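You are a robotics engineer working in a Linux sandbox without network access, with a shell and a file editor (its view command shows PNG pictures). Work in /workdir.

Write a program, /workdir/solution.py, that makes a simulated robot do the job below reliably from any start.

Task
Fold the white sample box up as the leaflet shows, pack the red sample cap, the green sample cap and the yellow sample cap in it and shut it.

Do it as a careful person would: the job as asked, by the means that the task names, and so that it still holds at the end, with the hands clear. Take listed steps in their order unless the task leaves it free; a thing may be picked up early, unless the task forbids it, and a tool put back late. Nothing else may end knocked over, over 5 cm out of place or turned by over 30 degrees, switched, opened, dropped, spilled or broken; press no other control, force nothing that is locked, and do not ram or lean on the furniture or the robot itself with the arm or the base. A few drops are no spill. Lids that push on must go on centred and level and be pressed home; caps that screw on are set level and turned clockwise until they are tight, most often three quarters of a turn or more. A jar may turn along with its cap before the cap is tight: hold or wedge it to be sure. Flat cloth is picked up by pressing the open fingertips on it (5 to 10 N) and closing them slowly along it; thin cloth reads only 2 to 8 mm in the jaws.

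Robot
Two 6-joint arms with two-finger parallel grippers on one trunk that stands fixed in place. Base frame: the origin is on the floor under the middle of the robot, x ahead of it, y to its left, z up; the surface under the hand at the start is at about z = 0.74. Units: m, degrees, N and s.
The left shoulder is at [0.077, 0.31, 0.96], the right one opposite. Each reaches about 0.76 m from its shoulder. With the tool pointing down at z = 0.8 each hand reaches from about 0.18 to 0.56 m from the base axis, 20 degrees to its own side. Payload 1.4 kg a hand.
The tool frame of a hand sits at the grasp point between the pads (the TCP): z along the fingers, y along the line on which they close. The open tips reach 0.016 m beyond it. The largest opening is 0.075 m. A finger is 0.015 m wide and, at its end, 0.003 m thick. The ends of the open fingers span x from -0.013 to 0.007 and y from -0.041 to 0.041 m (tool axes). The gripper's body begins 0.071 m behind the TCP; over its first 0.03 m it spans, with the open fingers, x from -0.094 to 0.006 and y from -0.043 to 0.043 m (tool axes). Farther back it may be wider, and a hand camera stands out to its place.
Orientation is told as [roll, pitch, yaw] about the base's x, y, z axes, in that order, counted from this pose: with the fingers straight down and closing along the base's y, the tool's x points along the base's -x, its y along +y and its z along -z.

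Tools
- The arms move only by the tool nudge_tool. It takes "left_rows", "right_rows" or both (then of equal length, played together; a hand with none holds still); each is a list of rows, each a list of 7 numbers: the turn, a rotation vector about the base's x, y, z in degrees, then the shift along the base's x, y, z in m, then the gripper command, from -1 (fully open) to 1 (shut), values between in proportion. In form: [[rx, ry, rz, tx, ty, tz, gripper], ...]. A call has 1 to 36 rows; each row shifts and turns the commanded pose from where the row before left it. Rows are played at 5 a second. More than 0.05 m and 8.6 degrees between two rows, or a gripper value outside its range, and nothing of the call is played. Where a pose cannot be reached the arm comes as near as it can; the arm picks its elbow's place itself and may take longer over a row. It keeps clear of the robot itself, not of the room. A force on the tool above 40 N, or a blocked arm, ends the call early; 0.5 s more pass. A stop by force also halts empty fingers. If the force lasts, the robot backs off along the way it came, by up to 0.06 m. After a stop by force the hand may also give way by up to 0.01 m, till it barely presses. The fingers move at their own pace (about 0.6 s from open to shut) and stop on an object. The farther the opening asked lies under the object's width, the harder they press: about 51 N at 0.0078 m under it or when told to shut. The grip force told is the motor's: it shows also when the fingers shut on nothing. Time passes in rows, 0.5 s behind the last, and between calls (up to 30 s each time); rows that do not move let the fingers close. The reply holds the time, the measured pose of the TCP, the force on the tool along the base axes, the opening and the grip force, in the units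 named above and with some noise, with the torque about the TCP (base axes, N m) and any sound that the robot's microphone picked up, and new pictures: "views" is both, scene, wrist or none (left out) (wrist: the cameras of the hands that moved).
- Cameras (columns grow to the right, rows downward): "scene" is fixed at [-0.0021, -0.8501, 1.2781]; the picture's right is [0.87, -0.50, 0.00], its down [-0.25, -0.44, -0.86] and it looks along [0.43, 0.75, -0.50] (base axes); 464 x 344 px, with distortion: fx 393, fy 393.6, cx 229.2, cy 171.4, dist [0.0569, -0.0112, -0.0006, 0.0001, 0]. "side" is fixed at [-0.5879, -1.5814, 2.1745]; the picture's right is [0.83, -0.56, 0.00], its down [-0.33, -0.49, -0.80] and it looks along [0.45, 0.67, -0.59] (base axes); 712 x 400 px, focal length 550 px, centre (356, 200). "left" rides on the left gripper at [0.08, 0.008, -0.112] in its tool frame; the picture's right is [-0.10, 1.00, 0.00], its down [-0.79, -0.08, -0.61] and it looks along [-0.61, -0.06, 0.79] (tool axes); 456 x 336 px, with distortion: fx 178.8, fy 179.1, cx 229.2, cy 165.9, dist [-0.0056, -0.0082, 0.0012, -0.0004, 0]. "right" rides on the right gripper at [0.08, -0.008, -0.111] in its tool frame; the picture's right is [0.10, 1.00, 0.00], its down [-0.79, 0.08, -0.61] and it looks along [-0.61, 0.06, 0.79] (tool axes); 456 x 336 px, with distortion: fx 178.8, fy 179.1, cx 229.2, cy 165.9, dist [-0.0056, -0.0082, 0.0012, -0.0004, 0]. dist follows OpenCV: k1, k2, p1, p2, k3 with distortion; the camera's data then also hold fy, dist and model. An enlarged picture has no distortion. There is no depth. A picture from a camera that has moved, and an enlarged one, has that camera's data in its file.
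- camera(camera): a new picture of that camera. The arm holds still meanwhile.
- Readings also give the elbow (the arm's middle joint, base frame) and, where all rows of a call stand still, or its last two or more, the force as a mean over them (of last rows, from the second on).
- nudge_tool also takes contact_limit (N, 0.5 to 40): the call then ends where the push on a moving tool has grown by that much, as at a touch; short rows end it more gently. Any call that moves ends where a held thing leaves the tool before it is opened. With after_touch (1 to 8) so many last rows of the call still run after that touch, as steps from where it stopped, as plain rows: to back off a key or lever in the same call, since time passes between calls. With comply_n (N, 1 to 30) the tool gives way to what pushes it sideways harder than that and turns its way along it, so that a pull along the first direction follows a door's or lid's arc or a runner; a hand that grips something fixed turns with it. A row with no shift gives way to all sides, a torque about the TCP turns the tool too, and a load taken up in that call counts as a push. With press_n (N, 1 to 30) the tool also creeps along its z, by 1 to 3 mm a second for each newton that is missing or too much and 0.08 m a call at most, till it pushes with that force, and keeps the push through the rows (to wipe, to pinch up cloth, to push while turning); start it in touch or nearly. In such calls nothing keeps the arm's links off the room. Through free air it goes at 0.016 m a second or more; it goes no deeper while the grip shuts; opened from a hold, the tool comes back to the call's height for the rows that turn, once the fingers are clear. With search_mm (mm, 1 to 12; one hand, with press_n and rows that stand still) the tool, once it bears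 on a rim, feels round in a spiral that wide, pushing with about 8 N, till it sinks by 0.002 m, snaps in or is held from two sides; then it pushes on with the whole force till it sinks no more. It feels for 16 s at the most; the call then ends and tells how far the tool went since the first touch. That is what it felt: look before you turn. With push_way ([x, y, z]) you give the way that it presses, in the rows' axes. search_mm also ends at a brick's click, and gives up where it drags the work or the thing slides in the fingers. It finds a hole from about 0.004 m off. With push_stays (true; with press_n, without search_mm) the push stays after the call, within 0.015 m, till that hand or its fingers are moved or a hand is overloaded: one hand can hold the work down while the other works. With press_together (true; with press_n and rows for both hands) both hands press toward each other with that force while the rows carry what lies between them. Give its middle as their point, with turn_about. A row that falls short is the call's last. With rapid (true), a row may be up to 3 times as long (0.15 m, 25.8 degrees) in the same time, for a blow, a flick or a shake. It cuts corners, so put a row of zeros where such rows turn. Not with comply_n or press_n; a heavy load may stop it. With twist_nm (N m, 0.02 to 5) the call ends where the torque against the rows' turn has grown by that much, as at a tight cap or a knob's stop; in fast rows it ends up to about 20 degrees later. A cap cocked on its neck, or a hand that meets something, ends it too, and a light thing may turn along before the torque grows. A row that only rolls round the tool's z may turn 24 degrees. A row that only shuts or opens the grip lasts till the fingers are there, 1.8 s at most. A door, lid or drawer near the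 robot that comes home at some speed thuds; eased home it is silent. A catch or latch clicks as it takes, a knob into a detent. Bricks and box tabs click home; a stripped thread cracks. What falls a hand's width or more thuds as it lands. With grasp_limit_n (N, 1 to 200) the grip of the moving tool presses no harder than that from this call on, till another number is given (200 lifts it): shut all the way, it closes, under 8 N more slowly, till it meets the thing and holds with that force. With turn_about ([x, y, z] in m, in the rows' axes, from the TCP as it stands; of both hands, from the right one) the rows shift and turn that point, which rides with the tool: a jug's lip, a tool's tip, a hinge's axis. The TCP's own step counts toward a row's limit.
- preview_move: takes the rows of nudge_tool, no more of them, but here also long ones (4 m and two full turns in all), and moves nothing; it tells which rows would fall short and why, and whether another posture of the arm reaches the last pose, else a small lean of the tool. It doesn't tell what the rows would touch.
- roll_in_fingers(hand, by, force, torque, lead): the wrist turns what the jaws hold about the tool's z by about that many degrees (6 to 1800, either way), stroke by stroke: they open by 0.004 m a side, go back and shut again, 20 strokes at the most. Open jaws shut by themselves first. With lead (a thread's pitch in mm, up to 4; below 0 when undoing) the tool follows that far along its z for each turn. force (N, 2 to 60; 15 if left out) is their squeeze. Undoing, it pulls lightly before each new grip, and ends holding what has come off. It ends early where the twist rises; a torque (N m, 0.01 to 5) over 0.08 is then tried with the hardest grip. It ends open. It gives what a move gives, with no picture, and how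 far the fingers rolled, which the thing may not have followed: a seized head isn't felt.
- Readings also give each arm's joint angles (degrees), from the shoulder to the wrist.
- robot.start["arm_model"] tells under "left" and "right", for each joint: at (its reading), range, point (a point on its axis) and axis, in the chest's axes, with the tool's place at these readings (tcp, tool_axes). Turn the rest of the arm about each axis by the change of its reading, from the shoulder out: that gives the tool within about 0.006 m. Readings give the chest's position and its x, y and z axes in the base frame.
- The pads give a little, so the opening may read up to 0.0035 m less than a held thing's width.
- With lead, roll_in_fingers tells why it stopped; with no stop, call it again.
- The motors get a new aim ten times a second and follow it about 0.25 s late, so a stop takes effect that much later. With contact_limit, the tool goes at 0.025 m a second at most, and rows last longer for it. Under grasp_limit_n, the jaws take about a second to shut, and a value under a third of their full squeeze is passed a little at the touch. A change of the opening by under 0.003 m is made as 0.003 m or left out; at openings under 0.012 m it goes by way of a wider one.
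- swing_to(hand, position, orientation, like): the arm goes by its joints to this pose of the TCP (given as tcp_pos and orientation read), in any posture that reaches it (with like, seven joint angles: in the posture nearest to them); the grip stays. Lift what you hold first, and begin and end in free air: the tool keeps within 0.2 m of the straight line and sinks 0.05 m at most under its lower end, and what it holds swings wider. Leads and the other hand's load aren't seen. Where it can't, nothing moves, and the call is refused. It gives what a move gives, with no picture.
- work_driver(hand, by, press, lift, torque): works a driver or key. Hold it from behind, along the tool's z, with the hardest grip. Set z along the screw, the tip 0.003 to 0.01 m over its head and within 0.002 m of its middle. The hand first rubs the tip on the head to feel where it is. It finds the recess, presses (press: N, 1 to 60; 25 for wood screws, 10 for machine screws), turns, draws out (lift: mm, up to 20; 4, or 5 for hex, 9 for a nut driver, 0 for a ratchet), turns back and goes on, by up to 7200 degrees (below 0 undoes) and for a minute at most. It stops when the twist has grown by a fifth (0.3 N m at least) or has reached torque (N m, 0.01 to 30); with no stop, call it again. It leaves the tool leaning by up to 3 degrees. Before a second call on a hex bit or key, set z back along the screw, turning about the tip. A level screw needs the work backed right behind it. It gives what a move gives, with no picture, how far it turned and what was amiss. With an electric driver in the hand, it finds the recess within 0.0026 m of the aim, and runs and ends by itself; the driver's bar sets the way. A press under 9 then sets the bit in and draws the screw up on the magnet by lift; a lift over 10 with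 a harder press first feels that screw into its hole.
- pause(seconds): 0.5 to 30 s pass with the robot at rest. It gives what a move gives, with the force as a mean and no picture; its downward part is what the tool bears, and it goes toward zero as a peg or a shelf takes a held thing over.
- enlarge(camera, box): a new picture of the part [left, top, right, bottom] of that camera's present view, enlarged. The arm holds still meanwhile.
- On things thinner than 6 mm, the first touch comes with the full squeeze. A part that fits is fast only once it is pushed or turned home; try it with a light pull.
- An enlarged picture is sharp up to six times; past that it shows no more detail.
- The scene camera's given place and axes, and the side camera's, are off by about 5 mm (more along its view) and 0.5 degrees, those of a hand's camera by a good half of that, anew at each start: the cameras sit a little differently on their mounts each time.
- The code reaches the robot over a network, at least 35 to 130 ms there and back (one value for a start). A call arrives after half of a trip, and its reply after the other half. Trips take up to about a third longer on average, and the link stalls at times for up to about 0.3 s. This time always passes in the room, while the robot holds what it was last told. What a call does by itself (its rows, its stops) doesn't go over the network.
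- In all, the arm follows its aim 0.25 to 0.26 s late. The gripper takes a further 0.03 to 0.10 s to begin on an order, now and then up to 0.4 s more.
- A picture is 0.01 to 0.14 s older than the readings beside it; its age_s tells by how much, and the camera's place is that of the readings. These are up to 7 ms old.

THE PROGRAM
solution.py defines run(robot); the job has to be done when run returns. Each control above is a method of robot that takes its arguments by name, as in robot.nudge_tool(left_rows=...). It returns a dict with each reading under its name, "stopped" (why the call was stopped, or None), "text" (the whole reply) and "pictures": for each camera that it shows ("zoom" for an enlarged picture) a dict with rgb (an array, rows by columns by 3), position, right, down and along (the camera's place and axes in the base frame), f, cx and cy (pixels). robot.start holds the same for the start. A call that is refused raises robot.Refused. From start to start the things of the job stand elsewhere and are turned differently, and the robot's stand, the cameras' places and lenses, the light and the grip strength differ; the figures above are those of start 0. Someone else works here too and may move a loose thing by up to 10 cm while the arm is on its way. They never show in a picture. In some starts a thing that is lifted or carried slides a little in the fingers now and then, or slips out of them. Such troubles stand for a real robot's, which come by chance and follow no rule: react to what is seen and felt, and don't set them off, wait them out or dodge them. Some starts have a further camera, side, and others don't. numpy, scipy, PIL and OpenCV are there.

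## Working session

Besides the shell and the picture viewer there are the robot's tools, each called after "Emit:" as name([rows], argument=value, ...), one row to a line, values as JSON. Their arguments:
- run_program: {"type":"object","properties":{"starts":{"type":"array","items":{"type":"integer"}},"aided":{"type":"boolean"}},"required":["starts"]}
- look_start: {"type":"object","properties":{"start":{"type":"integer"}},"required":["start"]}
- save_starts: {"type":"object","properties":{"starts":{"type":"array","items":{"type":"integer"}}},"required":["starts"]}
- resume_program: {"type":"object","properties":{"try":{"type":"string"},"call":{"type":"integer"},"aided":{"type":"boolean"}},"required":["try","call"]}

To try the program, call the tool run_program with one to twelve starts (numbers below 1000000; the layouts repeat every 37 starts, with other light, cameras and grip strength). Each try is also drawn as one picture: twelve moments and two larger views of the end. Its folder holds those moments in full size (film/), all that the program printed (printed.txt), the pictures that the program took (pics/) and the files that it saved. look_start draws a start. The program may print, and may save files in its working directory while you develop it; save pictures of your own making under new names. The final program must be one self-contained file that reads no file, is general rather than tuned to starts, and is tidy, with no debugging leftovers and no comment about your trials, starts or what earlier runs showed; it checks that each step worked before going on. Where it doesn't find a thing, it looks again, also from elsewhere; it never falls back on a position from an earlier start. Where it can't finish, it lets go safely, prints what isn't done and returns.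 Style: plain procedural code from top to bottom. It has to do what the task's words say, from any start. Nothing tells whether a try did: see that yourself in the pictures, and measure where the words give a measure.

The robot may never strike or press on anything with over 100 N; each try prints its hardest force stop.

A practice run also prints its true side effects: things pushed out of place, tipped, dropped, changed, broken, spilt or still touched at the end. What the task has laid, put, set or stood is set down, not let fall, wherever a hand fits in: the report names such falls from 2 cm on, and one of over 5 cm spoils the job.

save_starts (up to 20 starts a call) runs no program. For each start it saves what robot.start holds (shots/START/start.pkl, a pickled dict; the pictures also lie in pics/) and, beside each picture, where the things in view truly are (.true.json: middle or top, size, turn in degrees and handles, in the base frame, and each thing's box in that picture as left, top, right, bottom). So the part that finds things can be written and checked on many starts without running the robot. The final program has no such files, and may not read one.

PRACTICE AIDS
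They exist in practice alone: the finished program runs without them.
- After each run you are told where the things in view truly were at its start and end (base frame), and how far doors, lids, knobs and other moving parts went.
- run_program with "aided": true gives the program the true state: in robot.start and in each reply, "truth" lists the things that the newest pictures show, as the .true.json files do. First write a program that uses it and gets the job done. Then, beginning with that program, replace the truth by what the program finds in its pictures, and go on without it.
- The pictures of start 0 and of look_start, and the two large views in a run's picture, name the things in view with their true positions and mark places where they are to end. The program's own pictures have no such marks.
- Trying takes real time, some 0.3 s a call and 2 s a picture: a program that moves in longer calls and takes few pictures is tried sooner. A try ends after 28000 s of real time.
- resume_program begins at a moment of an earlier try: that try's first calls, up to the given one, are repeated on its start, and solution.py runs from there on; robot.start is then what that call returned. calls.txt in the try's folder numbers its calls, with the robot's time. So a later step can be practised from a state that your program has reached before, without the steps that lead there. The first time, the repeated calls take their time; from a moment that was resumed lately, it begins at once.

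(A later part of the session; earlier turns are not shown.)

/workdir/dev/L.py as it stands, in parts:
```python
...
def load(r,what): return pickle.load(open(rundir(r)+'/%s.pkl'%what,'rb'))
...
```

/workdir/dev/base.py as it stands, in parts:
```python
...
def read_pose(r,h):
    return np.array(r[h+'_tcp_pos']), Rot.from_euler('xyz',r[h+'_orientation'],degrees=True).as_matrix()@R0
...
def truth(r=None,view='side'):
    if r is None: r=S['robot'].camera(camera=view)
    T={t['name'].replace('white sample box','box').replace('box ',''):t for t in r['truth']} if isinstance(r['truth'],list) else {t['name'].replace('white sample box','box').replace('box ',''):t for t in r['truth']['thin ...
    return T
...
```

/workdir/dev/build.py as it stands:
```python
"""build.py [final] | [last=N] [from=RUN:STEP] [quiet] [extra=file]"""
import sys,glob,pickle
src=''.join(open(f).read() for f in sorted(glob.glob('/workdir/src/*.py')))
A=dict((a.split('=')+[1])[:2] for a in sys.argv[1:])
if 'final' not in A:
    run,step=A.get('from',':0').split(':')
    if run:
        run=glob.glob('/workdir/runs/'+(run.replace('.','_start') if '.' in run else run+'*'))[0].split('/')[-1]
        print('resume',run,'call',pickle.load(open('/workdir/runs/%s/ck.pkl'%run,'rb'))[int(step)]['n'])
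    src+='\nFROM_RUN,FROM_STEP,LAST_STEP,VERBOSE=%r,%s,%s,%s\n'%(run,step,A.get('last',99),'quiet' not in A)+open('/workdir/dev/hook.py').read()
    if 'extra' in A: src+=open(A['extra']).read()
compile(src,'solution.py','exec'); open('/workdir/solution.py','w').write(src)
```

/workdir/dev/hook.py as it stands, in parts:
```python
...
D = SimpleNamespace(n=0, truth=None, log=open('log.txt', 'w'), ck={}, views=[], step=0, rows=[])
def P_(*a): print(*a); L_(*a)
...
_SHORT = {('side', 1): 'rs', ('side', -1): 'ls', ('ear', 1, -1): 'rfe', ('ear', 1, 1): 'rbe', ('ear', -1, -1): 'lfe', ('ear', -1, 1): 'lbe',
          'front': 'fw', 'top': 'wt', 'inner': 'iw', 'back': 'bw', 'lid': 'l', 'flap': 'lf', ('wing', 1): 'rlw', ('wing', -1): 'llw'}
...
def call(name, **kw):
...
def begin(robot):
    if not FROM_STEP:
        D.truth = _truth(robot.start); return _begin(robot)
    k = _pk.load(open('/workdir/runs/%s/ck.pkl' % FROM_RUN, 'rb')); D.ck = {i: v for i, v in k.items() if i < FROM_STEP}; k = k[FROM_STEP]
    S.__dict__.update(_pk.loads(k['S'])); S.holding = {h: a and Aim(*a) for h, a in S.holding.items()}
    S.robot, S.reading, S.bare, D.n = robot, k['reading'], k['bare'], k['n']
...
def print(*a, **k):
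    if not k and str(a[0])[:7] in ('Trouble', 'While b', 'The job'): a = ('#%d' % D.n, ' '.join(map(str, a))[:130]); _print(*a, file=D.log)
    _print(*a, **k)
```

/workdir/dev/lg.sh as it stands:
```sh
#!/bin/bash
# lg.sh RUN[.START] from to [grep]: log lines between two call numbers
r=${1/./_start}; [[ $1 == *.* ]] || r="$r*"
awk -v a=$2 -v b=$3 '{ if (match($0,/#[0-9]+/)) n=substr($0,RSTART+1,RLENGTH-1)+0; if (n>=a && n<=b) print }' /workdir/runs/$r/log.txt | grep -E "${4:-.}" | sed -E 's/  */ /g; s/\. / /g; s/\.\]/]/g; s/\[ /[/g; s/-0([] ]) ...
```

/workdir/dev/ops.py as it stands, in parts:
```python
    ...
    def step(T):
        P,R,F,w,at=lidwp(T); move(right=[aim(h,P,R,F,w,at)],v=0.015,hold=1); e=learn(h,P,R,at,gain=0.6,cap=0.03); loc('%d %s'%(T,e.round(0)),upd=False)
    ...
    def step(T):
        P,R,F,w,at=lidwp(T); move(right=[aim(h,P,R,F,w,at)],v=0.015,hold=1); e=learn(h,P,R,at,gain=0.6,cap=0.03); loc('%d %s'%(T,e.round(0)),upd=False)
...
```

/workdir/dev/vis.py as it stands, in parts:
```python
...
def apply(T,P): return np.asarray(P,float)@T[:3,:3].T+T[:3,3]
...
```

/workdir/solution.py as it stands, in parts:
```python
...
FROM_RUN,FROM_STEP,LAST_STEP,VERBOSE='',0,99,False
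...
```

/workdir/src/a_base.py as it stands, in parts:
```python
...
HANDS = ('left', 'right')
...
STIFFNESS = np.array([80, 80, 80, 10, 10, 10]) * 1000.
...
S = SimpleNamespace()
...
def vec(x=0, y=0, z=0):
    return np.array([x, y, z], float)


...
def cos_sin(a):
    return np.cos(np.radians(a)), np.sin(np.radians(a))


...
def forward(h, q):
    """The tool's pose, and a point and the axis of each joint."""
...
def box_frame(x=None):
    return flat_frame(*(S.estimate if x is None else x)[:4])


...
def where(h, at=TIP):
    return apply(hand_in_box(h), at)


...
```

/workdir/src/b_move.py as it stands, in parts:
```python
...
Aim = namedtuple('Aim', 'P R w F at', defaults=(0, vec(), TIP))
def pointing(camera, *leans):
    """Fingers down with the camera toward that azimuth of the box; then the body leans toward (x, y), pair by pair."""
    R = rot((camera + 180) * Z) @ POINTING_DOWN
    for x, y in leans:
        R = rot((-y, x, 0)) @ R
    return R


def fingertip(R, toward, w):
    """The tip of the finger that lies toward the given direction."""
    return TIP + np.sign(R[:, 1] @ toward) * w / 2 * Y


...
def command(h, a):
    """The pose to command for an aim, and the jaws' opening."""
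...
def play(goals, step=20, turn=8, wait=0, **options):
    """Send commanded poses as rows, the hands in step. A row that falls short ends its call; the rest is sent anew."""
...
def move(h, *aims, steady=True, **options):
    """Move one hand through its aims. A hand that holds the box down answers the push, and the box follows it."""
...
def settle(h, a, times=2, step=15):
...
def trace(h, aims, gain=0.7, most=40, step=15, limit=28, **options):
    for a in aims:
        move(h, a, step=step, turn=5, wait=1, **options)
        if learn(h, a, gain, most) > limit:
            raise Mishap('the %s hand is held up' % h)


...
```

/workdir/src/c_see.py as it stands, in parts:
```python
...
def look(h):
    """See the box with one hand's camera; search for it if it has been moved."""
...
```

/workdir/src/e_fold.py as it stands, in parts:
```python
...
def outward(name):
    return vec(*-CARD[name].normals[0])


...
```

```bash
cd /workdir; W=150 dev/lg.sh 083.14 50 135 | grep -v -E "back_off|overlook" | head -110
```

```text
 #50 put_aside/move_cap/settle l [117 -421 21] w57 F[0 0 0]
 lag l [2 1 -6.5] aim [119 -420 15]
 #51 clear_caps/put_aside/move_cap l [122 -419 4] w57 F[0 1 1]
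 #52 clear_caps/put_aside/move_cap l [120 -420 4] w70 F[0 0 0]
 #53 clear_caps/put_aside/move_cap l [122 -420 76] w70 F[0 0 -1]
#54 CAPS red [276 117][290 122] green [416 118][432 123]
1@8 the caps are out of the way x3: box 386,-305,148 (401,-302,148)
==== step 2 call 54 the card lies where it is folded
 #55 drag/hold/travel r [-122 121 74] w0 F[1 0 0]
#56 SEE r drag/hold/look ok 137/1.00 box 386,-306,148 (401,-302,148)
 #57 go_to/drag/hold r [-120 120 12] w0 F[0 1 0]
 #58 go_to/drag/hold r [-118 120 3] w0 F[0 0 2]
 #59 go_to/drag/hold r [-118 121 3] w0 F[0 1 7]
 #60 drag/hold/travel l [118 -120 74] w0 F[2 0 0]
#61 SEE l drag/hold/look ok 181/0.74 box 386,-306,148 (401,-302,148)
 #62 go_to/drag/hold l [120 -120 12] w0 F[-3 1 0] r [-118 120 3] w0 F[0 0 7]
 #63 go_to/drag/hold l [124 -122 2] w0 F[1 0 0] r [-118 121 3] w0 F[-1 0 7]
 #64 go_to/drag/hold l [124 -122 1] w0 F[-1 1 5]
 #65 go_to/drag l [118 -122 0] w0 F[-3 2 6] r [-123 128 1] w0 F[2 2 4]
 lag l [1.6 1.7 3.2] aim [120 -120 3]
 lag r [2.9 -7.7 1.7] aim [-120 120 3]
 #66 go_to/drag l [120 -123 0] w0 F[-2 1 5] r [-124 120 1] w0 F[0 2 2]
 #67 go_to/drag l [117 -122 0] w0 F[0 0 4] r [-124 122 1] w0 F[0 0 6]
 #68 go_to/drag l [118 -122 2] w0 F[0 1 -1] r [-119 121 3] w0 F[0 0 0]
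 #69 go_to/drag l [119 -124 90] w0 F[0 -1 0] r [-117 122 89] w0 F[3 0 0]
#70 SEE r go_to/drag/look NO 50/0.35 box 402,-175,180 (427,-198,174)
#70 SEE r go_to/drag/look ok 142/0.99 box 418,-199,174 (427,-198,174)
 #71 drag/hold/travel r [-119 119 75] w0 F[0 0 -1]
#72 SEE r drag/hold/look ok 131/1.00 box 416,-201,174 (427,-198,174)
 #73 go_to/drag/hold r [-121 119 14] w0 F[1 0 1]
 #74 go_to/drag/hold r [-118 119 3] w0 F[1 0 1]
 #75 go_to/drag/hold r [-118 119 2] w0 F[0 0 7]
 #76 drag/hold/travel l [40 -182 75] w0 F[1 0 -1]
#77 SEE l drag/hold/look ok 211/0.98 box 414,-199,174 (427,-198,174)
 #78 go_to/drag/hold l [40 -180 14] w0 F[2 -1 1] r [-119 120 2] w0 F[-1 1 7]
 #79 go_to/drag/hold l [42 -182 2] w0 F[1 0 1] r [-118 120 2] w0 F[-1 0 6]
 #80 go_to/drag/hold l [41 -182 1] w0 F[0 1 6]
 #81 go_to/drag l [39 -179 2] w0 F[-3 2 5] r [-118 121 1] w0 F[0 2 6]
 lag l [1.1 -1 1.1] aim [40 -180 3]
 lag r [-1.8 -1.4 1.7] aim [-120 120 3]
 #82 go_to/drag l [42 -181 2] w0 F[-3 2 5] r [-119 119 1] w0 F[1 1 5]
 #83 go_to/drag l [40 -181 2] w0 F[1 0 7] r [-119 121 1] w0 F[0 0 7]
 #84 go_to/drag l [40 -183 3] w0 F[1 -2 0] r [-118 122 3] w0 F[2 0 0]
 #85 go_to/drag l [41 -184 91] w0 F[0 0 -1] r [-117 120 88] w0 F[2 1 -1]
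#86 SEE r go_to/drag/look ok 141/1.00 box 406,-180,178 (418,-180,178)
2@54 the card lies where it is folded x1: box 406,-180,178 (418,-180,178)
==== step 3 call 86 a side is up
 #87 fold_side/hold/travel l [1 -54 76] w0 F[-1 1 0]
#88 SEE l fold_side/hold/look ok 226/0.96 box 403,-180,178 (418,-180,178)
 #89 fold_side/hold l [-2 -53 15] w0 F[0 0 0]
 #90 fold_side/hold l [3 -57 2] w0 F[0 0 4]
 #91 fold_side/hold l [6 -59 -2] w0 F[0 1 13]
 #92 fold_side/pass_behind l [6 -58 -2] w0 F[-1 -1 12] r [-42 112 97] w0 F[2 -1 0]
 #93 fold_side/pass_behind l [5 -59 -2] w0 F[-1 0 14] r [44 113 98] w0 F[-2 0 0]
 #94 crease/pinch/travel r [106 48 69] w75 F[0 0 0]
#95 SEE r crease/pinch/look ok 147/0.99 box 403,-181,178 (418,-180,178)
 #96 crease/pinch/settle l [7 -59 -2] w0 F[1 -1 13] r [105 48 12] w75 F[1 1 1]
 lag r [2.1 2.2 -0.9] aim [69 50 13]
 #97 crease/pinch/settle l [6 -59 -2] w0 F[-1 0 13] r [107 50 11] w75 F[0 0 1]
 lag r [-0.9 -0.4 0.3] aim [69 50 13]
 #98 fold_side/crease/pinch l [6 -59 -2] w0 F[0 0 12] r [110 51 4] w75 F[0 0 4]
 #99 fold_side/crease/pinch l [6 -60 -3] w0 F[1 -1 12] r [112 51 1] w75 F[2 -1 21]
 #100 fold_side/crease/pinch l [6 -59 -3] w0 F[1 -1 13] r [110 52 1] w64 F[1 -1 20]
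 #101 fold_side/crease/pinch l [6 -60 -2] w0 F[0 -1 12] r [106 50 11] w41 F[0 0 15]
 #102 fold_side/crease/pinch l [6 -59 -2] w0 F[0 0 13] r [121 51 22] w75 F[1 0 7]
 #103 fold_side/crease/pinch l [6 -59 -2] w0 F[0 -2 12] r [162 51 69] w75 F[-1 0 0]
#104 SEE r crease/pinch/inspect/look NO 29/0.97 box 403,-181,178 (419,-180,178) rs=10?
#104 SEE r crease/pinch/inspect/look NO 29/0.97 box 403,-181,178 (419,-180,178) rs=10?
#104 Trouble before a side is up: the right camera does not see the box where it was
#110 SEE l recover/find_box ok 164/0.98 box 403,-178,178 (419,-180,178) rs=12
#112 SEE r recover/find_box ok 258/0.98 box 404,-180,178 (419,-180,178) rs=12
#114 SEE r recover/find_box ok 266/0.99 box 404,-181,178 (419,-180,178) rs=11
#116 SEE l recover/find_box ok 280/0.98 box 404,-181,178 (419,-180,178) rs=11
#116 CAPS red [278 125][290 122] green [420 126][432 123] yellow [505 124][518 125]
 #117 fold_side/hold/travel l [1 -52 75] w0 F[1 0 0]
#118 SEE l fold_side/hold/look ok 226/0.96 box 403,-181,179 (419,-180,178) rs=11
 #119 fold_side/hold l [1 -52 16] w0 F[1 -2 1]
 #120 fold_side/hold l [5 -57 2] w0 F[0 -1 3]
 #121 fold_side/hold l [6 -59 -2] w0 F[0 0 13]
 #122 fold_side/push_over/travel r [112 51 74] w75 F[0 0 0]
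#123 SEE r fold_side/push_over/look ok 140/0.92 box 403,-180,178 (419,-180,178) rs=11
 #124 fold_side/push_over l [7 -58 -2] w0 F[0 0 13] r [109 51 27] w75 F[0 0 1]
 #125 fold_side/push_over/settle l [6 -59 -2] w0 F[1 1 13] r [107 50 9] w75 F[-2 1 0]
 lag r [0.5 0 -0.5] aim [145 50 5]
 #126 fold_side/push_over l [10 -56 -1] w0 F[-3 -1 10] r [98 47 9] w75 F[6 2 1]
 #127 fold_side/push_over l [6 -57 -1] w0 F[-4 -1 8] r [29 34 58] w75 F[0 0 -1]
 #128 fold_side/push_over/trace l [6 -59 -1] w0 F[-2 -2 11] r [21 36 61] w75 F[0 0 0]
 lag r [43.1 13.5 -10.8] aim [101 50 41]
#128 Trouble before a side is up: the right hand is held up
#134 SEE l recover/find_box ok 165/0.98 box 407,-182,181 (424,-181,181) rs=10
```

```bash
cd /workdir; W=150 dev/lg.sh 083.0 1 150 | grep -v -E "back_off|overlook|lag|drag/hold" | head -120; W=150 dev/lg.sh 083.4 1 150 | grep -v -E "back_off|overlook|lag|drag/hold" | head -40
```

```text
#2 SEE l survey/survey/find_box NO 19/0.11 box 400,0,180 (533,-187,173)
#4 SEE r survey/survey/find_box NO 29/0.10 box 400,0,180 (533,-187,173)
#6 SEE r survey/survey/find_box NO 16/0.07 box 400,0,180 (533,-187,173)
#8 SEE l survey/survey/find_box NO 17/0.06 box 400,0,180 (533,-187,173)
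#2 SEE l survey/survey/find_box ok 151/0.93 box 529,-186,173 (533,-187,173)
#4 SEE r survey/survey/find_box ok 216/0.98 box 527,-187,173 (533,-187,173)
#6 SEE r survey/survey/find_box ok 141/1.00 box 526,-188,173 (533,-187,173)
#8 SEE l survey/survey/find_box ok 168/0.95 box 524,-185,173 (533,-187,173)
#8 CAPS red [341 183][353 183] green [349 12][356 6] yellow [580 194][591 193]
edge 265 right -595 [385 -175 180] [385 30 180] box 524,-185,173 (533,-187,173) {'red': [341.0, 183.0], 'green': [349.0, 12.0], 'yellow': [580.0, 194.
==== step 1 call 8 the caps are out of the way
 #9 put_aside/move_cap/park/travel r [220 222 200] w75 F[0 0 0]
 #10 put_aside/move_cap/hover/see_cap/travel l [196 -175 81] w0 F[0 0 0]
#11 CAPS green [349 -4][356 6]
 #12 put_aside/move_cap/hover/see_cap/travel l [196 -158 79] w0 F[0 0 0]
#13 CAPS green [345 1][356 6]
 #14 put_aside/move_cap/settle l [200 -162 42] w75 F[-1 0 0]
 #15 put_aside/move_cap/settle l [201 -163 39] w75 F[-1 0 -1]
 #16 clear_caps/put_aside/move_cap l [201 -163 7] w75 F[0 1 1]
 #17 clear_caps/put_aside/move_cap l [202 -164 6] w57 F[0 0 1]
 #18 clear_caps/put_aside/move_cap l [201 -164 38] w57 F[0 0 0]
 #19 put_aside/move_cap/travel l [155 -284 41] w57 F[-1 -1 0]
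 #20 put_aside/move_cap/settle l [155 -284 39] w57 F[0 0 0]
 #21 put_aside/move_cap/settle l [155 -283 17] w57 F[1 0 0]
 #22 clear_caps/put_aside/move_cap l [158 -284 6] w57 F[0 0 3]
 #23 clear_caps/put_aside/move_cap l [157 -284 5] w70 F[0 0 2]
 #24 clear_caps/put_aside/move_cap l [158 -283 79] w70 F[-1 -1 0]
#25 CAPS red [342 180][353 183] green [409 113][415 119] yellow [587 193][591 193]
1@8 the caps are out of the way x1: box 524,-185,173 (533,-187,173)
==== step 2 call 25 the card lies where it is folded
 #36 go_to/drag l [48 -177 1] w0 F[-4 1 4] r [-29 161 3] w0 F[-3 0 6]
 #37 go_to/drag l [62 -179 1] w0 F[-4 2 6] r [-23 161 3] w0 F[-3 0 6]
 #38 go_to/drag l [58 -180 1] w0 F[0 2 6] r [-25 160 3] w0 F[0 1 6]
 #39 go_to/drag l [59 -182 3] w0 F[-1 1 0] r [-23 161 4] w0 F[0 0 0]
 #40 go_to/drag l [61 -183 90] w0 F[0 0 0] r [-20 160 90] w0 F[0 0 0]
#41 SEE r go_to/drag/look NO 15/0.10 box 385,-175,180 (451,-178,169)
#41 SEE r go_to/drag/look ok 162/0.96 box 437,-169,170 (451,-178,169)
 #52 go_to/drag l [36 -179 2] w0 F[-5 1 8] r [-103 121 2] w0 F[-2 0 6]
 #53 go_to/drag l [39 -179 2] w0 F[-2 1 8] r [-100 120 2] w0 F[-1 0 5]
 #54 go_to/drag l [38 -180 2] w0 F[-1 -2 6] r [-101 122 2] w0 F[1 0 6]
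 #55 go_to/drag l [40 -182 4] w0 F[0 0 0] r [-100 121 3] w0 F[1 -1 0]
 #56 go_to/drag l [41 -182 88] w0 F[1 0 0] r [-100 121 88] w0 F[-1 0 0]
#57 SEE r go_to/drag/look ok 137/1.00 box 397,-175,177 (407,-175,176)
 #68 go_to/drag l [-8 -179 2] w0 F[-4 -1 7] r [-100 183 2] w0 F[-2 3 9]
 #69 go_to/drag l [4 -179 2] w0 F[-3 0 6] r [-99 180 2] w0 F[-2 3 7]
 #70 go_to/drag l [0 -180 2] w0 F[2 -1 5] r [-99 182 2] w0 F[1 0 6]
 #71 go_to/drag l [2 -180 3] w0 F[0 -2 1] r [-99 182 4] w0 F[0 -1 2]
 #72 go_to/drag l [3 -182 91] w0 F[1 0 0] r [-99 182 89] w0 F[0 0 0]
#73 SEE r go_to/drag/look ok 127/1.00 box 389,-174,178 (399,-174,178)
2@25 the card lies where it is folded x1: box 389,-174,178 (399,-174,178)
==== step 3 call 73 a side is up
 #74 fold_side/hold/travel l [-2 -54 75] w0 F[0 1 -1]
#75 SEE l fold_side/hold/look ok 209/0.89 box 387,-174,178 (399,-174,178)
 #76 fold_side/hold l [0 -51 14] w0 F[-1 1 -1]
 #77 fold_side/hold l [5 -56 2] w0 F[2 -2 3]
 #78 fold_side/hold l [8 -57 -2] w0 F[-1 -1 16]
 #79 fold_side/pass_behind l [9 -57 -2] w0 F[0 -1 15] r [-44 116 98] w0 F[0 0 0]
 #80 fold_side/pass_behind l [8 -57 -2] w0 F[0 -1 15] r [39 114 98] w0 F[-2 1 0]
 #81 fold_side/push_over/travel r [113 50 71] w75 F[1 1 0]
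#82 SEE r fold_side/push_over/look NO 84/0.60 box 387,-174,178 (399,-174,178)
#82 SEE r fold_side/push_over/look NO 84/0.60 box 387,-174,178 (399,-174,178)
#82 Trouble before a side is up: the right camera does not see the box where it was
#88 SEE l recover/find_box ok 142/0.87 box 389,-172,178 (399,-174,178)
#90 SEE r recover/find_box ok 190/0.71 box 390,-173,178 (399,-174,178)
#92 SEE r recover/find_box ok 203/0.74 box 390,-173,178 (399,-174,178)
#94 SEE l recover/find_box ok 204/0.74 box 389,-173,178 (399,-174,178)
#94 CAPS red [343 184][353 183] green [407 124][415 119] yellow [583 193][591 193]
 #95 fold_side/hold/travel l [-1 -52 78] w0 F[0 1 0]
#96 SEE l fold_side/hold/look ok 211/0.90 box 389,-172,179 (399,-174,178)
 #97 fold_side/hold l [-2 -53 14] w0 F[0 0 1]
 #98 fold_side/hold l [4 -57 2] w0 F[1 0 3]
 #99 fold_side/hold l [8 -58 -2] w0 F[-1 0 15]
 #100 fold_side/push_over/travel r [110 51 73] w75 F[0 0 0]
#101 SEE r fold_side/push_over/look ok 93/0.63 box 390,-171,178 (399,-174,178)
 #102 fold_side/push_over l [8 -58 -2] w0 F[1 0 14] r [105 51 17] w75 F[0 0 0]
 #103 fold_side/push_over/settle l [8 -58 -2] w0 F[0 1 14] r [105 50 1] w74 F[6 1 18]
 #104 fold_side/push_over/settle l [8 -58 -2] w0 F[1 0 14] r [106 50 -1] w74 F[11 4 32]
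#105 STOP fold_side/push_over stopped in row 5 (right hand): the force on the tool passed its limit at 40 N (the reading
 #105 fold_side/push_over l [7 -50 5] w0 F[0 0 1] r [107 51 2] w75 F[2 1 5]
#105 Trouble before a side is up: stopped in row 5 (right hand): the force on the tool passed its limit at 40 N (the readings are from 
#111 SEE l recover/find_box ok 135/0.88 box 388,-172,178 (399,-174,178) rs=77?(0)
#113 SEE r recover/find_box ok 271/0.67 box 389,-172,178 (399,-174,178) rs=72(0)
#115 SEE r recover/find_box ok 270/0.65 box 389,-173,178 (399,-174,178) rs=72(0) rfe=1
#117 SEE l recover/find_box ok 233/0.71 box 388,-173,179 (399,-174,178) rs=71(0) rfe=1
#117 CAPS red [340 183][353 183] green [406 120][415 119] yellow [583 196][591 193]
 #118 fold_side/hold/travel l [0 -51 80] w0 F[0 0 1]
#119 SEE l fold_side/hold/look ok 208/0.82 box 388,-172,179 (399,-174,178) rs=72(0) rfe=1
 #120 fold_side/hold l [0 -50 18] w0 F[-1 1 1]
 #121 fold_side/hold l [4 -56 3] w0 F[1 0 1]
 #122 fold_side/hold l [6 -58 -2] w0 F[0 -1 13]
 #123 fold_side/push_over/travel r [75 51 74] w75 F[-1 1 0]
#124 SEE r fold_side/push_over/look NO 80/0.54 box 388,-172,179 (399,-174,178) rs=72(0) rfe=1
#124 SEE r fold_side/push_over/look NO 78/0.52 box 388,-172,179 (399,-174,178) rs=72(0) rfe=1
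#124 Trouble before a side is up: the right camera does not see the box where it was
#130 SEE l recover/find_box ok 144/0.83 box 387,-171,178 (398,-174,178) rs=72(0) rfe=1
#132 SEE r recover/find_box ok 259/0.64 box 388,-172,178 (398,-174,178) rs=72(0) rfe=2
#134 SEE r recover/find_box ok 267/0.64 box 388,-172,179 (398,-174,178) rs=72(0) rfe=2
#136 SEE l recover/find_box ok 230/0.70 box 388,-172,179 (398,-174,178) rs=72(0) rfe=2
#136 CAPS red [340 183][353 183] green [404 123][415 119] yellow [580 196][591 193]
 #137 fold_side/hold/travel l [0 -51 80] w0 F[0 0 0]
#138 SEE l fold_side/hold/look ok 208/0.82 box 388,-172,179 (398,-174,178) rs=71(0) rfe=2
 #139 fold_side/hold l [-1 -51 20] w0 F[1 0 1]
 #140 fold_side/hold l [5 -58 3] w0 F[1 0 1]
 #141 fold_side/hold l [8 -60 -2] w0 F[1 0 12]
 #142 fold_side/push_over/travel r [76 53 74] w75 F[-1 0 0]
#143 SEE r fold_side/push_over/look NO 79/0.53 box 388,-172,179 (398,-174,178) rs=71(0) rfe=2
#143 SEE r fold_side/push_over/look NO 77/0.52 box 388,-172,179 (398,-174,178) rs=71(0) rfe=2
#143 Trouble before a side is up: the right camera does not see the box where it was
#149 SEE l recover/find_box ok 142/0.83 box 387,-171,178 (398,-174,178) rs=71(0) rfe=2
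#2 SEE l survey/survey/find_box ok 157/0.93 box 494,-142,178 (506,-145,178)
#4 SEE r survey/survey/find_box ok 203/0.93 box 493,-142,178 (506,-145,178)
#6 SEE r survey/survey/find_box ok 159/0.95 box 493,-144,179 (506,-145,178)
#8 SEE l survey/survey/find_box ok 186/0.86 box 492,-142,179 (506,-145,178)
#8 CAPS red [388 205][403 203]
#2 SEE l survey/survey/find_box ok 158/0.94 box 492,-142,179 (506,-145,178)
#4 SEE r survey/survey/find_box ok 203/0.93 box 492,-143,179 (506,-145,178)
#6 SEE r survey/survey/find_box ok 158/0.95 box 492,-143,179 (506,-145,178)
#8 SEE l survey/survey/find_box ok 185/0.85 box 492,-142,179 (506,-145,178)
#10 SEE l survey/survey/find_box ok 177/0.98 box 492,-142,179 (506,-145,178)
#12 SEE r survey/survey/find_box ok 261/0.92 box 492,-142,179 (506,-145,178)
#14 SEE r survey/survey/find_box ok 239/0.91 box 493,-142,179 (506,-145,178)
#16 SEE l survey/survey/find_box ok 225/0.91 box 493,-142,179 (506,-145,178)
#16 CAPS red [388 203][403 203] yellow [581 284][594 281]
#16 The job is not finished: the box and the three caps were not all found
calls 20 clock 27.4
```

```bash
cd /workdir; cat dev/x2.py; sed -n 1,200p dev/dry.py
```

```text
def _raw(h, a):
    B, T = box_frame(), wanted_pose(a)
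    q, _ = inverse(h, T)
    T = T @ inv(true_pose(h, T, q)) @ T
    now, points, axes = forward(h, q)
    J = np.cross(axes, apply(now, a.at) - points)
    give = J @ B[:3, :3] @ a.F / STIFFNESS
    return forward(h, q + np.degrees(give))[0] @ inv(now) @ T, 0
def do_job():
    for h, P, R, side in (('left', vec(0, 174, 3), pointing(0, (12, -30)), vec()), ('left', vec(0, 174, 3), pointing(0, (12, -30)), vec(5)),
                          ('left', vec(0, 174, 3), pointing(0, (12, -30)), vec(-5)), ('right', vec(-60, 250, 3), pointing(90, (25, 10)), vec()), ('right', vec(0, 250, 3), pointing(90), vec())):
        if h == 'right': park('left')
        hold(h, P, R, 8); a = S.holding[h]; S.holding[h] = None; last = ''
        for N in np.arange(10, 33, 1.):
            try: play({h: [_raw(h, a._replace(F=side - N * Z))]}, wait=1)
            except Mishap as e: P_('N', N, last); break
            T, M = S.sent[h][0], read_pose(h)
            last = 'off %.0f rot %.0f' % (norm((T - M)[:3, 3]), norm(rotvec(T @ inv(M)))) + str((inverse(h, T)[0] - read_joints(h)).round(1)) + str(S.reading[h + '_contact_force']) + str(where(h).round(0))
        else: P_('no stop', last)
        back_off()
"""dry.py [edge ...] [only=regex]: gaps and joint margins of every op, without the simulator"""
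exec(open('/workdir/dev/L.py').read())
import traceback,re,collections
WANT={}; REC=collections.OrderedDict(); NOW={}; WIDTH={}
_command=command
def command(h,a):
    T,w=_command(h,a); WANT[T.tobytes()]=wanted_pose(a); return T,w
def stack(): return '/'.join(f.name for f in traceback.extract_stack()[1:] if f.name in globals() and f.name not in('stack','play','move','settle','trace','achieve','do_job','note'))
def read_pose(h): return NOW[h]
def read_joints(h): return inverse(h,NOW[h])[0]
def opening(h):
    s=stack(); w=S.sent[h][1]
    return w if w>0 else 62 if 'crease' in s and not S.holding[h] else 9 if 'carry' in s else 57 if 'move_cap' in s else 3 if 'lift_lid' in s else 0
def slab(A): return (norm(np.maximum(np.maximum([-999,-420,790]-A[:,:3],A[:,:3]-[150,420,860]),0),axis=1)-A[:,3]).min()
def note(key,v,txt=''):
    d=REC.setdefault((TAG[0],stack()),{})
    if key not in d or v<d[key][0]: d[key]=(v,txt)
def play(goals,step=20,turn=8,wait=0,**o):
    C={h:steps_to(h,G,30,12) for h,G in goals.items()}; sent=dict(S.sent); Wp={}
    for h,G in goals.items():
        out=[]; last=NOW[h]; lc=sent[h][0]
        for T,w in G:
            S.sent[h]=lc,w; n=len(steps_to(h,[(T,w)],30,12)); Wn=WANT.get(T.tobytes(),T); out+=[part_way(last,Wn,i/n) for i in range(1,n+1)]; last=Wn; lc=T
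        Wp[h]=out
    S.sent=sent
    for i in range(max(map(len,C.values()))):
        for h in C: j=min(i,len(C[h])-1); S.sent[h]=C[h][j]; NOW[h]=Wp[h][j]
        if not re.search(ONLY,TAG[0]): continue
        Q={}
        for kind,T in(('c',{h:S.sent[h][0] for h in HANDS}),('m',NOW)):
            q={h:inverse(h,T[h]) for h in HANDS}; w={h:max(S.sent[h][1],0) for h in HANDS}
            g=arm_gap(q['left'][0],w['left'],q['right'][0],w['right']).split(); note('gap'+kind,float(g[0]),g[1])
            for h in C:
                m=np.abs(q[h][0][:,None]-S.arm[h].range).min(1); m[2]-=15
                note('lim'+kind,m.min()-q[h][1],'%s%d'%(h[0],m.argmin())); A=spheres(h,q[h][0],w[h])[0]; note('slab'+kind,slab(A[:52]))
                U=A[-8:]; H=A[:52]; note('own',(norm(H[:,None,:3]-U[None,:,:3],axis=2)-H[:,None,3]-U[None,:,3]).min())
                if kind=='c': note('off',150-norm((S.sent[h][0]-NOW[h])[:3,3]))
def call(name,**k): return {}
def look(h): S.unknown.clear()
def take_view(h): pass
def see_caps(v): return COLOURS
def take_stock(h): return False
TAG=['']; A=[a for a in sys.argv[1:] if '=' not in a]; ONLY=dict(a.split('=') for a in sys.argv[1:] if '=' in a).get('only','')
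def achieve(what,done,action,*a,tries=0):
    TAG[0]='%s%s'%(action.__name__,a)
    if action.__name__!='<lambda>' or not done(): action(*a,0)
    S.unknown.clear()
    if action.__name__=='roll_front': S.angle.update(front=90,top=81,inner=98)
def clear_caps(): pass
for edge in [int(a) for a in A] or [190,290,340]:
    z=pickle.load(open('shots/2/start.pkl','rb')); NOW.update({h:np.eye(4) for h in HANDS}); begin(types.SimpleNamespace(start=z)); REC.clear()
    for h,y in(('left',330),('right',-330)): NOW[h]=frame(POINTING_DOWN,(270,y,960)); S.sent[h]=NOW[h],75
    def survey():
        S.edge,S.right_end=edge-8,-600; S.bare=GRID[...,0]>edge; choose_spots(int(os.environ.get('YT',300))); S.estimate[:3]=S.tray_spot+[float(v) for v in os.environ.get('D','0,0,0').split(',')]
        S.caps=dict(zip(COLOURS,np.array([(300.,200),(450,130),(560,150)])))
    do_job(); print('edge',edge,S.tray_spot,S.lid_spot)
    for (t,s),d in REC.items():
        bad=['%s=%.0f %s'%(k,*v) for k,v in d.items() if v[0]<dict(gapc=20,gapm=15,limc=5,limm=5,slabc=25,slabm=20,own=12,off=25)[k]]
        if bad: print('  ',t,s.split('/',1)[-1],' '.join(bad))
```

```bash
cd /workdir; python3 - <<'E'
s=open('dev/build.py').read()
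s=s.replace("""        print('resume',run,'call',pickle.load(open('/workdir/runs/%s/ck.pkl'%run,'rb'))[int(step)]['n'])
""","""        if step[0]=='v': print('resume',run,'call',step[1:]); step='-'+step[1:]
        else: print('resume',run,'call',pickle.load(open('/workdir/runs/%s/ck.pkl'%run,'rb'))[int(step)]['n'])
""").replace("from=RUN:STEP]","from=RUN:STEP|RUN:vCALL]")
open('dev/build.py','w').write(s)
s=open('dev/hook.py').read()
s=s.replace("""    k = _pk.load(open('/workdir/runs/%s/ck.pkl' % FROM_RUN, 'rb')); D.ck = {i: v for i, v in k.items() if i < FROM_STEP}; k = k[FROM_STEP]
""","""    k = _pk.load(open('/workdir/runs/%s/ck.pkl' % FROM_RUN, 'rb')); D.ck = {i: v for i, v in k.items() if i < FROM_STEP or FROM_STEP < 0}
    k = k[FROM_STEP] if FROM_STEP > 0 else dict([v for v in _pk.load(open('/workdir/runs/%s/views.pkl' % FROM_RUN, 'rb')) if v['n'] == -FROM_STEP][0], bare=k[max(k)]['bare'])
""")
s+='''def T_(tag=''):
    call('camera', camera='scene'); P_(tag, ' '.join('%s%s F%s' % (h[0], where(h).round(0), (np.array(S.reading[h + '_contact_force']) @ box_frame()[:3, :3]).round(0)) for h in HANDS).replace('. ', ' ').replace('.]', ']').replace('  ', ' ').replace('  ', ' '),
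       '(%.0f,%.0f,%.1f)' % (*np.array(D.truth['']['centre'][:2]) * 1000, D.truth['']['yaw'] % 360), *['%s=%.0f' % (k, D.truth[k]['now']) for k in _SHORT.values() if k in D.truth and abs(D.truth[k].get('now', 0)) > 1])
'''
open('dev/hook.py','w').write(s)
E
cat > dev/x3.py <<'E'
def do_job():
    look('right')
    name, C, L, R, w, push = ('side', 1), vec(86.4, 50), 51.6, pointing(90, (0, 20), (5, 0)), 75, 5.5
    d, r = outward(name), L - 10
    at = fingertip(R, d, w); inward = -d
    S.holding['left'] = None
    T_('before')
    for i in range(2):
        rep = call('nudge_tool', left_rows=[[0, 0, 0, 0, 0, 0, 1]] * 15, press_n=25, push_way=[0, 0, -1], push_stays=True); P_(rep['text'][:330] if i == 0 else rep['stopped']); T_('pressed')
    def aim(x, z, F=vec()): return Aim(C + x * d + z * Z, R, w, F, at)
    def arc(angle):
        c, s = cos_sin(angle)
        if angle > 90:
            F = np.interp(angle, [60, 160], [32, 39]) * push / r * (c * Z + s * inward)
            return aim(r * c + 3 * s, 3 + r * s - 3 * c, F)
        F = np.interp(angle, [start, 40, 60, 85], [0, 1.5, 1.5, 0]) * Z + np.interp(angle, [60, 75], [1, 0.8]) * push * inward
        return aim(L * c + 3 * s - 0.75, L * s - np.interp(angle, [55, 75, 90], [under, under + 3, 9]), F)
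    start, (c, s) = S.angle[name], cos_sin(S.angle[name])
    under = min(11, L * s - 4)
    move('right', aim(L * c + 10, L * s + 12))
    settle('right', aim(L * c + 8, L * s - under + 1), step=12)
    move('right', aim(L * c, L * s - under, push * inward), step=12, wait=1); T_('touch')
    for a in (20, 30, 40, 50, 62):
        move('right', arc(a), step=6, wait=1); T_('%d %s' % (a, where('right', at).round(0)))
    for a in (76, 90, 105, 120, 135):
        trace('right', [arc(a)], gain=0.5, most=30); T_('%d %s' % (a, where('right', at).round(0)))
E
python3 dev/build.py from=083.14:v123 extra=dev/x3.py
```

```text
resume 083_start14 call 123
```

Emit:
resume_program(try="083_start14", call=123, aided=true)

```text
start 14: the program ran to its end; ended at 219 s after 25 calls; force stops 0; side effects: none; picture: runs/084_start14/film.png
truly, at the start (base frame, m): white sample box middle [0.401, -0.302, 0.741], turned 148.0 degrees; red sample cap middle [0.294, 0.035, 0.753], turned 8.0 degrees; white sample box inside top [0.4, -0.304, 0.743], turned 148.0 degrees; green sample cap middle [0.428, 0.095, 0.753], turned -134.0 degrees; yellow sample cap middle [0.552, 0.028, 0.753], turned -62.0 degrees; white paste jar middle [0.285, 0.365, 0.759], turned -90.0 degrees; white sample box right side middle [0.306, -0.244, 0.741], turned to 0.0 degrees (shut 90.0, open 0.0); white sample box right back ear middle [0.245, -0.343, 0.741], turned to 0.0 degrees (shut 90.0, open 0.0); white sample box back wall middle [0.34, -0.402, 0.741], turned to -0.0 degrees (shut 90.0, open 0.0); purple paste jar middle [0.285, 0.195, 0.759], turned -90.0 degrees; white sample box right front ear middle [0.367, -0.144, 0.741], turned to -0.0 degrees (shut 90.0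, open 0.0); teal box middle [0.47, 0.28, 0.767], turned -90.0 degrees; white sample box front wall middle [0.463, -0.202, 0.741], turned to -0.0 degrees (shut 90.0, open 0.0); white sample box right lid wing middle [0.193, -0.447, 0.741], turned to 0.0 degrees (shut 90.0, open 0.0); white sample box wall top middle [0.478, -0.178, 0.741], turned to -0.0 degrees (shut 90.0, open 0.0); white sample box lid middle [0.281, -0.498, 0.741], turned to 0.0 degrees (shut 90.0, open 0.0)
truly, at the end (base frame, m): white sample box middle [0.432, -0.193, 0.741], turned -179.0 degrees; red sample cap middle [0.29, 0.122, 0.753], turned 29.0 degrees; white sample box inside top [0.432, -0.195, 0.743], turned -179.0 degrees; green sample cap middle [0.432, 0.123, 0.753], turned -171.0 degrees; yellow sample cap middle [0.518, 0.125, 0.753], turned -134.0 degrees; white sample box front wall middle [0.431, -0.076, 0.742], turned to 0.0 degrees (shut 90.0, open 0.0); white sample box wall top middle [0.43, -0.047, 0.742], turned to -0.0 degrees (shut 90.0, open 0.0); white sample box inner wall middle [0.43, -0.019, 0.742], turned to 0.0 degrees (shut 90.0, open 0.0); white sample box right front ear middle [0.319, -0.078, 0.747], turned to 0.0 degrees (shut 90.0, open 0.0); white sample box right side middle [0.321, -0.195, 0.747], turned to 11.5 degrees (shut 90.0, open 0.0); white sample box back wall middle [0.434, -0.311, 0.741], turned to -0.0 degrees (shut 90.0, open 0.0); white sample box right back ear middle [0.322, -0.312, 0.747], turned to 0.0 degrees (shut 90.0, open 0.0); white sample box left front ear middle [0.543, -0.074, 0.742], turned to 0.0 degrees (shut 90.0, open 0.0); white sample box left side middle [0.544, -0.192, 0.742], turned to 0.0 degrees (shut 90.0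, open 0.0); white sample box left back ear middle [0.546, -0.309, 0.742], turned to 0.0 degrees (shut 90.0, open 0.0); white sample box lid middle [0.436, -0.423, 0.741], turned to 0.0 degrees (shut 90.0, open 0.0)
truly, parts that move: white sample box right side turns from 90 (shut) to 0 (open) degrees: 0 at the start, 0 to 25.9 on the way, 11.5 at the end; white sample box right back ear turns from 90 (shut) to 0 (open) degrees: 0 at the start, 0 to 0 on the way, 0 at the end; white sample box back wall turns from 90 (shut) to 0 (open) degrees: -0 at the start, -0 to -0 on the way, -0 at the end; white sample box right front ear turns from 90 (shut) to 0 (open) degrees: -0 at the start, -0 to -0 on the way, 0 at the end; white sample box front wall turns from 90 (shut) to 0 (open) degrees: -0 at the start, -0 to -0 on the way, 0 at the end; white sample box right lid wing turns from 90 (shut) to 0 (open) degrees: 0 at the start, 0 to 0 on the way, 0 at the end; white sample box wall top turns from 90 (shut) to 0 (open) degrees: -0 at the start, -0 to -0 on the way, -0 at the end; white sample box lid turns from 90 (shut) to 0 (open) degrees: 0 at the start, 0 to 0 on the way, 0 at the end
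before l[ 6 -59 -2] F[ 0 -1 13] r[111 52 74] F[ 0 0 -0] (419,-180,178.0) rs=11
clock: 196.6
left_tcp_pos: [0.4066, -0.1259, 0.7625]
left_orientation: [-31.6, -10.0, 1.8]
left_contact_force: [-3.7, 7.9, 24.4]
left_mean force: [-3.22, 5.84, 21.31]
left_still pressing with: 25
left_ft_torque: [0.01, 0.14, -0.05]
left_gripper_width: 0.0
left_grasp_force: 41.9
left_joint angles: [43.0, 57.4, 0.0, 77.0, 16.2, 74
pressed l[ 8 -56 -5] F[ 4 -8 24] r[111 52 73] F[-0 -0 0] (419,-180,178.0) rs=11
None
pressed l[ 8 -56 -6] F[ 3 -8 26] r[111 52 73] F[-1 0 0] (419,-180,178.0) rs=11
touch l[ 8 -56 -5] F[ 3 -7 24] r[97 50 10] F[ 4 2 -1] (420,-180,179.0) rs=11
20 [131.  51.  12.] l[ 7 -55 -5] F[ 3 -7 23] r[93 51 16] F[ 4 2 -0] (421,-181,179.0) rs=18
30 [125.  52.  20.] l[ 5 -54 -6] F[ 3 -8 26] r[87 52 25] F[ 4 2 -2] (424,-182,180.0) rs=26
40 [79. 43. 39.] l[ 3 -53 -5] F[ 4 -8 25] r[43 43 49] F[0 1 0] (428,-183,181.0) rs=12
50 [70. 42. 45.] l[ 3 -53 -5] F[ 3 -6 24] r[34 42 55] F[ 1 -1 -1] (428,-183,181.0) rs=12
62 [63. 42. 51.] l[ 3 -53 -5] F[ 3 -7 23] r[27 42 62] F[1 1 1] (428,-183,181.0) rs=12
#144 The job is not finished: the right hand is held up
calls 148 clock 218.8
```

```bash
cd /workdir; python3 - <<'E'
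exec(open('/workdir/dev/L.py').read())
R=load('084','rows')
for r in R:
    if r[1]=='nudge_tool' and 'left_rows' in r[3]:
        print(r[0],r[2],len(r[3]['left_rows']),np.sum(r[3]['left_rows'],0)[:6].round(3),{k:v for k,v in r[4].items() if k.startswith('left') and k[5:8] not in ('ft_','gri','gra','joi','elb') or not k.startswith(('left','right','chest'))})
E
```

```text
126  15 [0 0 0 0 0 0] {'stopped': None, 'clock': 196.6, 'left_tcp_pos': [0.4066, -0.1259, 0.7625], 'left_orientation': [-31.6, -10.0, 1.8], 'left_contact_force': [-3.7, 7.9, 24.4], 'left_mean force': [-3.22, 5.84, 21.31], 'left_still pressing with': 25}
128  15 [0 0 0 0 0 0] {'stopped': None, 'clock': 200.2, 'left_tcp_pos': [0.4068, -0.1259, 0.762], 'left_orientation': [-31.8, -9.6, 1.7], 'left_contact_force': [-3.0, 8.2, 25.7], 'left_mean force': [-3.81, 7.69, 24.98], 'left_still pressing with': 25}
145 back_off 6 [-14.609  -4.184  -0.771   0.035  -0.052   0.063] {'stopped': None, 'clock': 213.8, 'left_tcp_pos': [0.4216, -0.1411, 0.7674], 'left_orientation': [-37.5, -11.2, 2.2], 'left_contact_force': [-0.8, 3.5, 8.6], 'left_mean force': [-1.73, 4.18, 8.74]}
146 back_off 8 [ 0.     0.    -0.     0.     0.     0.095] {'stopped': None, 'clock': 216.0, 'left_tcp_pos': [0.4099, -0.1271, 0.8157], 'left_orientation': [-32.6, -9.9, 1.9], 'left_contact_force': [-0.3, 0.4, 0.0]}
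```

```bash
cd /workdir; cat > dev/x3.py <<'E'
def springs(h, q, a):
    now, points, axes = forward(h, q)
    J = np.cross(axes, apply(now, a.at) - points)
    return np.degrees(J @ box_frame()[:3, :3] @ a.F / STIFFNESS), 1
def do_job():
    look('right')
    name, C, L, R, w, push = ('side', 1), vec(86.4, 50), 51.6, pointing(90, (0, 20), (7, 0)), 75, 5.5
    d, r = outward(name), L - 10
    at = fingertip(R, d, w); inward = -d
    a = S.holding['left']._replace(F=vec(2.5, 0, -25)); S.holding['left'] = None
    play({'left': [command('left', a)]}, step=30, wait=8, press_n=25, push_way=[0, 0, -1], push_stays=True); T_('pressed %s' % (S.sent['left'][0] - read_pose('left'))[:3, 3].round(0))
    def aim(x, z, F=vec()): return Aim(C + x * d + z * Z, R, w, F, at)
    def arc(angle):
        c, s = cos_sin(angle)
        if angle > 90:
            F = np.interp(angle, [60, 160], [32, 39]) * push / r * (c * Z + s * inward)
            return aim(r * c + 3 * s, 3 + r * s - 3 * c, F)
        F = np.interp(angle, [start, 40, 60, 85], [0, 1.5, 1.5, 0]) * Z + np.interp(angle, [60, 75], [1, 0.8]) * push * inward
        return aim(L * c + 3 * s - 0.75, L * s - np.interp(angle, [55, 75, 90], [under, under + 3, 9]), F)
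    start, (c, s) = S.angle[name], cos_sin(S.angle[name])
    under = min(12, L * s + 2)
    move('right', aim(L * c + 10, L * s + 12))
    settle('right', aim(L * c + 6, 7), step=12)
    move('right', aim(L * c + 4, L * s - under, -1 * Z), step=4, wait=1); T_('down %s' % where('right', at).round(0))
    move('right', aim(L * c, L * s - under, push * inward - Z), step=12, wait=1); T_('touch %s' % where('right', at).round(0))
    for a in (20, 30, 40, 50, 62):
        move('right', arc(a), step=6, wait=1); T_('%d %s' % (a, where('right', at).round(0)))
    for a in (76, 90, 105, 120, 135):
        trace('right', [arc(a)], gain=0.5, most=30); T_('%d %s' % (a, where('right', at).round(0)))
E
python3 dev/build.py from=083.14:v123 extra=dev/x3.py
```

```text
resume 083_start14 call 123
```

Emit:
resume_program(try="083_start14", call=123, aided=true)

```text
start 14: the program ran to its end; ended at 202 s after 6 calls; force stops 0; side effects: none; picture: runs/085_start14/film.png
truly, at the start (base frame, m): white sample box middle [0.401, -0.302, 0.741], turned 148.0 degrees; red sample cap middle [0.294, 0.035, 0.753], turned 8.0 degrees; white sample box inside top [0.4, -0.304, 0.743], turned 148.0 degrees; green sample cap middle [0.428, 0.095, 0.753], turned -134.0 degrees; yellow sample cap middle [0.552, 0.028, 0.753], turned -62.0 degrees; white paste jar middle [0.285, 0.365, 0.759], turned -90.0 degrees; white sample box right side middle [0.306, -0.244, 0.741], turned to 0.0 degrees (shut 90.0, open 0.0); white sample box right back ear middle [0.245, -0.343, 0.741], turned to 0.0 degrees (shut 90.0, open 0.0); white sample box back wall middle [0.34, -0.402, 0.741], turned to -0.0 degrees (shut 90.0, open 0.0); purple paste jar middle [0.285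, 0.195, 0.759], turned -90.0 degrees; white sample box right front ear middle [0.367, -0.144, 0.741], turned to -0.0 degrees (shut 90.0, open 0.0); teal box middle [0.47, 0.28, 0.767], turned -90.0 degrees; white sample box front wall middle [0.463, -0.202, 0.741], turned to -0.0 degrees (shut 90.0, open 0.0); white sample box right lid wing middle [0.193, -0.447, 0.741], turned to 0.0 degrees (shut 90.0, open 0.0); white sample box wall top middle [0.478, -0.178, 0.741], turned to -0.0 degrees (shut 90.0, open 0.0); white sample box lid middle [0.281, -0.498, 0.741], turned to 0.0 degrees (shut 90.0, open 0.0)
truly, at the end (base frame, m): white sample box middle [0.419, -0.181, 0.742], turned 178.0 degrees; red sample cap middle [0.29, 0.122, 0.753], turned 29.0 degrees; white sample box inside top [0.419, -0.182, 0.743], turned 178.0 degrees; green sample cap middle [0.432, 0.123, 0.753], turned -171.0 degrees; yellow sample cap middle [0.518, 0.125, 0.753], turned -134.0 degrees; white sample box front wall middle [0.422, -0.063, 0.742], turned to 0.0 degrees (shut 90.0, open 0.0); white sample box right side middle [0.307, -0.177, 0.746], turned to 11.1 degrees (shut 90.0, open 0.0); white sample box right back ear middle [0.304, -0.294, 0.746], turned to 0.0 degrees (shut 90.0, open 0.0); white sample box wall top middle [0.423, -0.034, 0.742], turned to -0.0 degrees (shut 90.0, open 0.0); white sample box right front ear middle [0.311, -0.06, 0.746], turned to 0.0 degrees (shut 90.0, open 0.0); white sample box inner wall middle [0.424, -0.006, 0.742], turned to 0.0 degrees (shut 90.0, open 0.0); white sample box left front ear middle [0.534, -0.066, 0.742], turned to 0.0 degrees (shut 90.0, open 0.0); white sample box back wall middle [0.416, -0.298, 0.741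], turned to -0.0 degrees (shut 90.0, open 0.0); white sample box left side middle [0.531, -0.184, 0.742], turned to 0.0 degrees (shut 90.0, open 0.0); white sample box right lid wing middle [0.311, -0.41, 0.742], turned to 0.0 degrees (shut 90.0, open 0.0); white sample box lid middle [0.413, -0.41, 0.741], turned to 0.0 degrees (shut 90.0, open 0.0)
truly, parts that move: white sample box right side turns from 90 (shut) to 0 (open) degrees: 0 at the start, 0 to 11.1 on the way, 11.1 at the end; white sample box right back ear turns from 90 (shut) to 0 (open) degrees: 0 at the start, 0 to 0 on the way, 0 at the end; white sample box back wall turns from 90 (shut) to 0 (open) degrees: -0 at the start, -0 to -0 on the way, -0 at the end; white sample box right front ear turns from 90 (shut) to 0 (open) degrees: -0 at the start, -0 to -0 on the way, 0 at the end; white sample box front wall turns from 90 (shut) to 0 (open) degrees: -0 at the start, -0 to -0 on the way, 0 at the end; white sample box right lid wing turns from 90 (shut) to 0 (open) degrees: 0 at the start, 0 to 0 on the way, 0 at the end; white sample box wall top turns from 90 (shut) to 0 (open) degrees: -0 at the start, -0 to -0 on the way, -0 at the end; white sample box lid turns from 90 (shut) to 0 (open) degrees: 0 at the start, 0 to 0 on the way, 0 at the end
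#125 The job is not finished: stopped in row 12 (left hand): the arm was blocked (hand on something outside); the commanded pose is now
calls 129 clock 202.3
```

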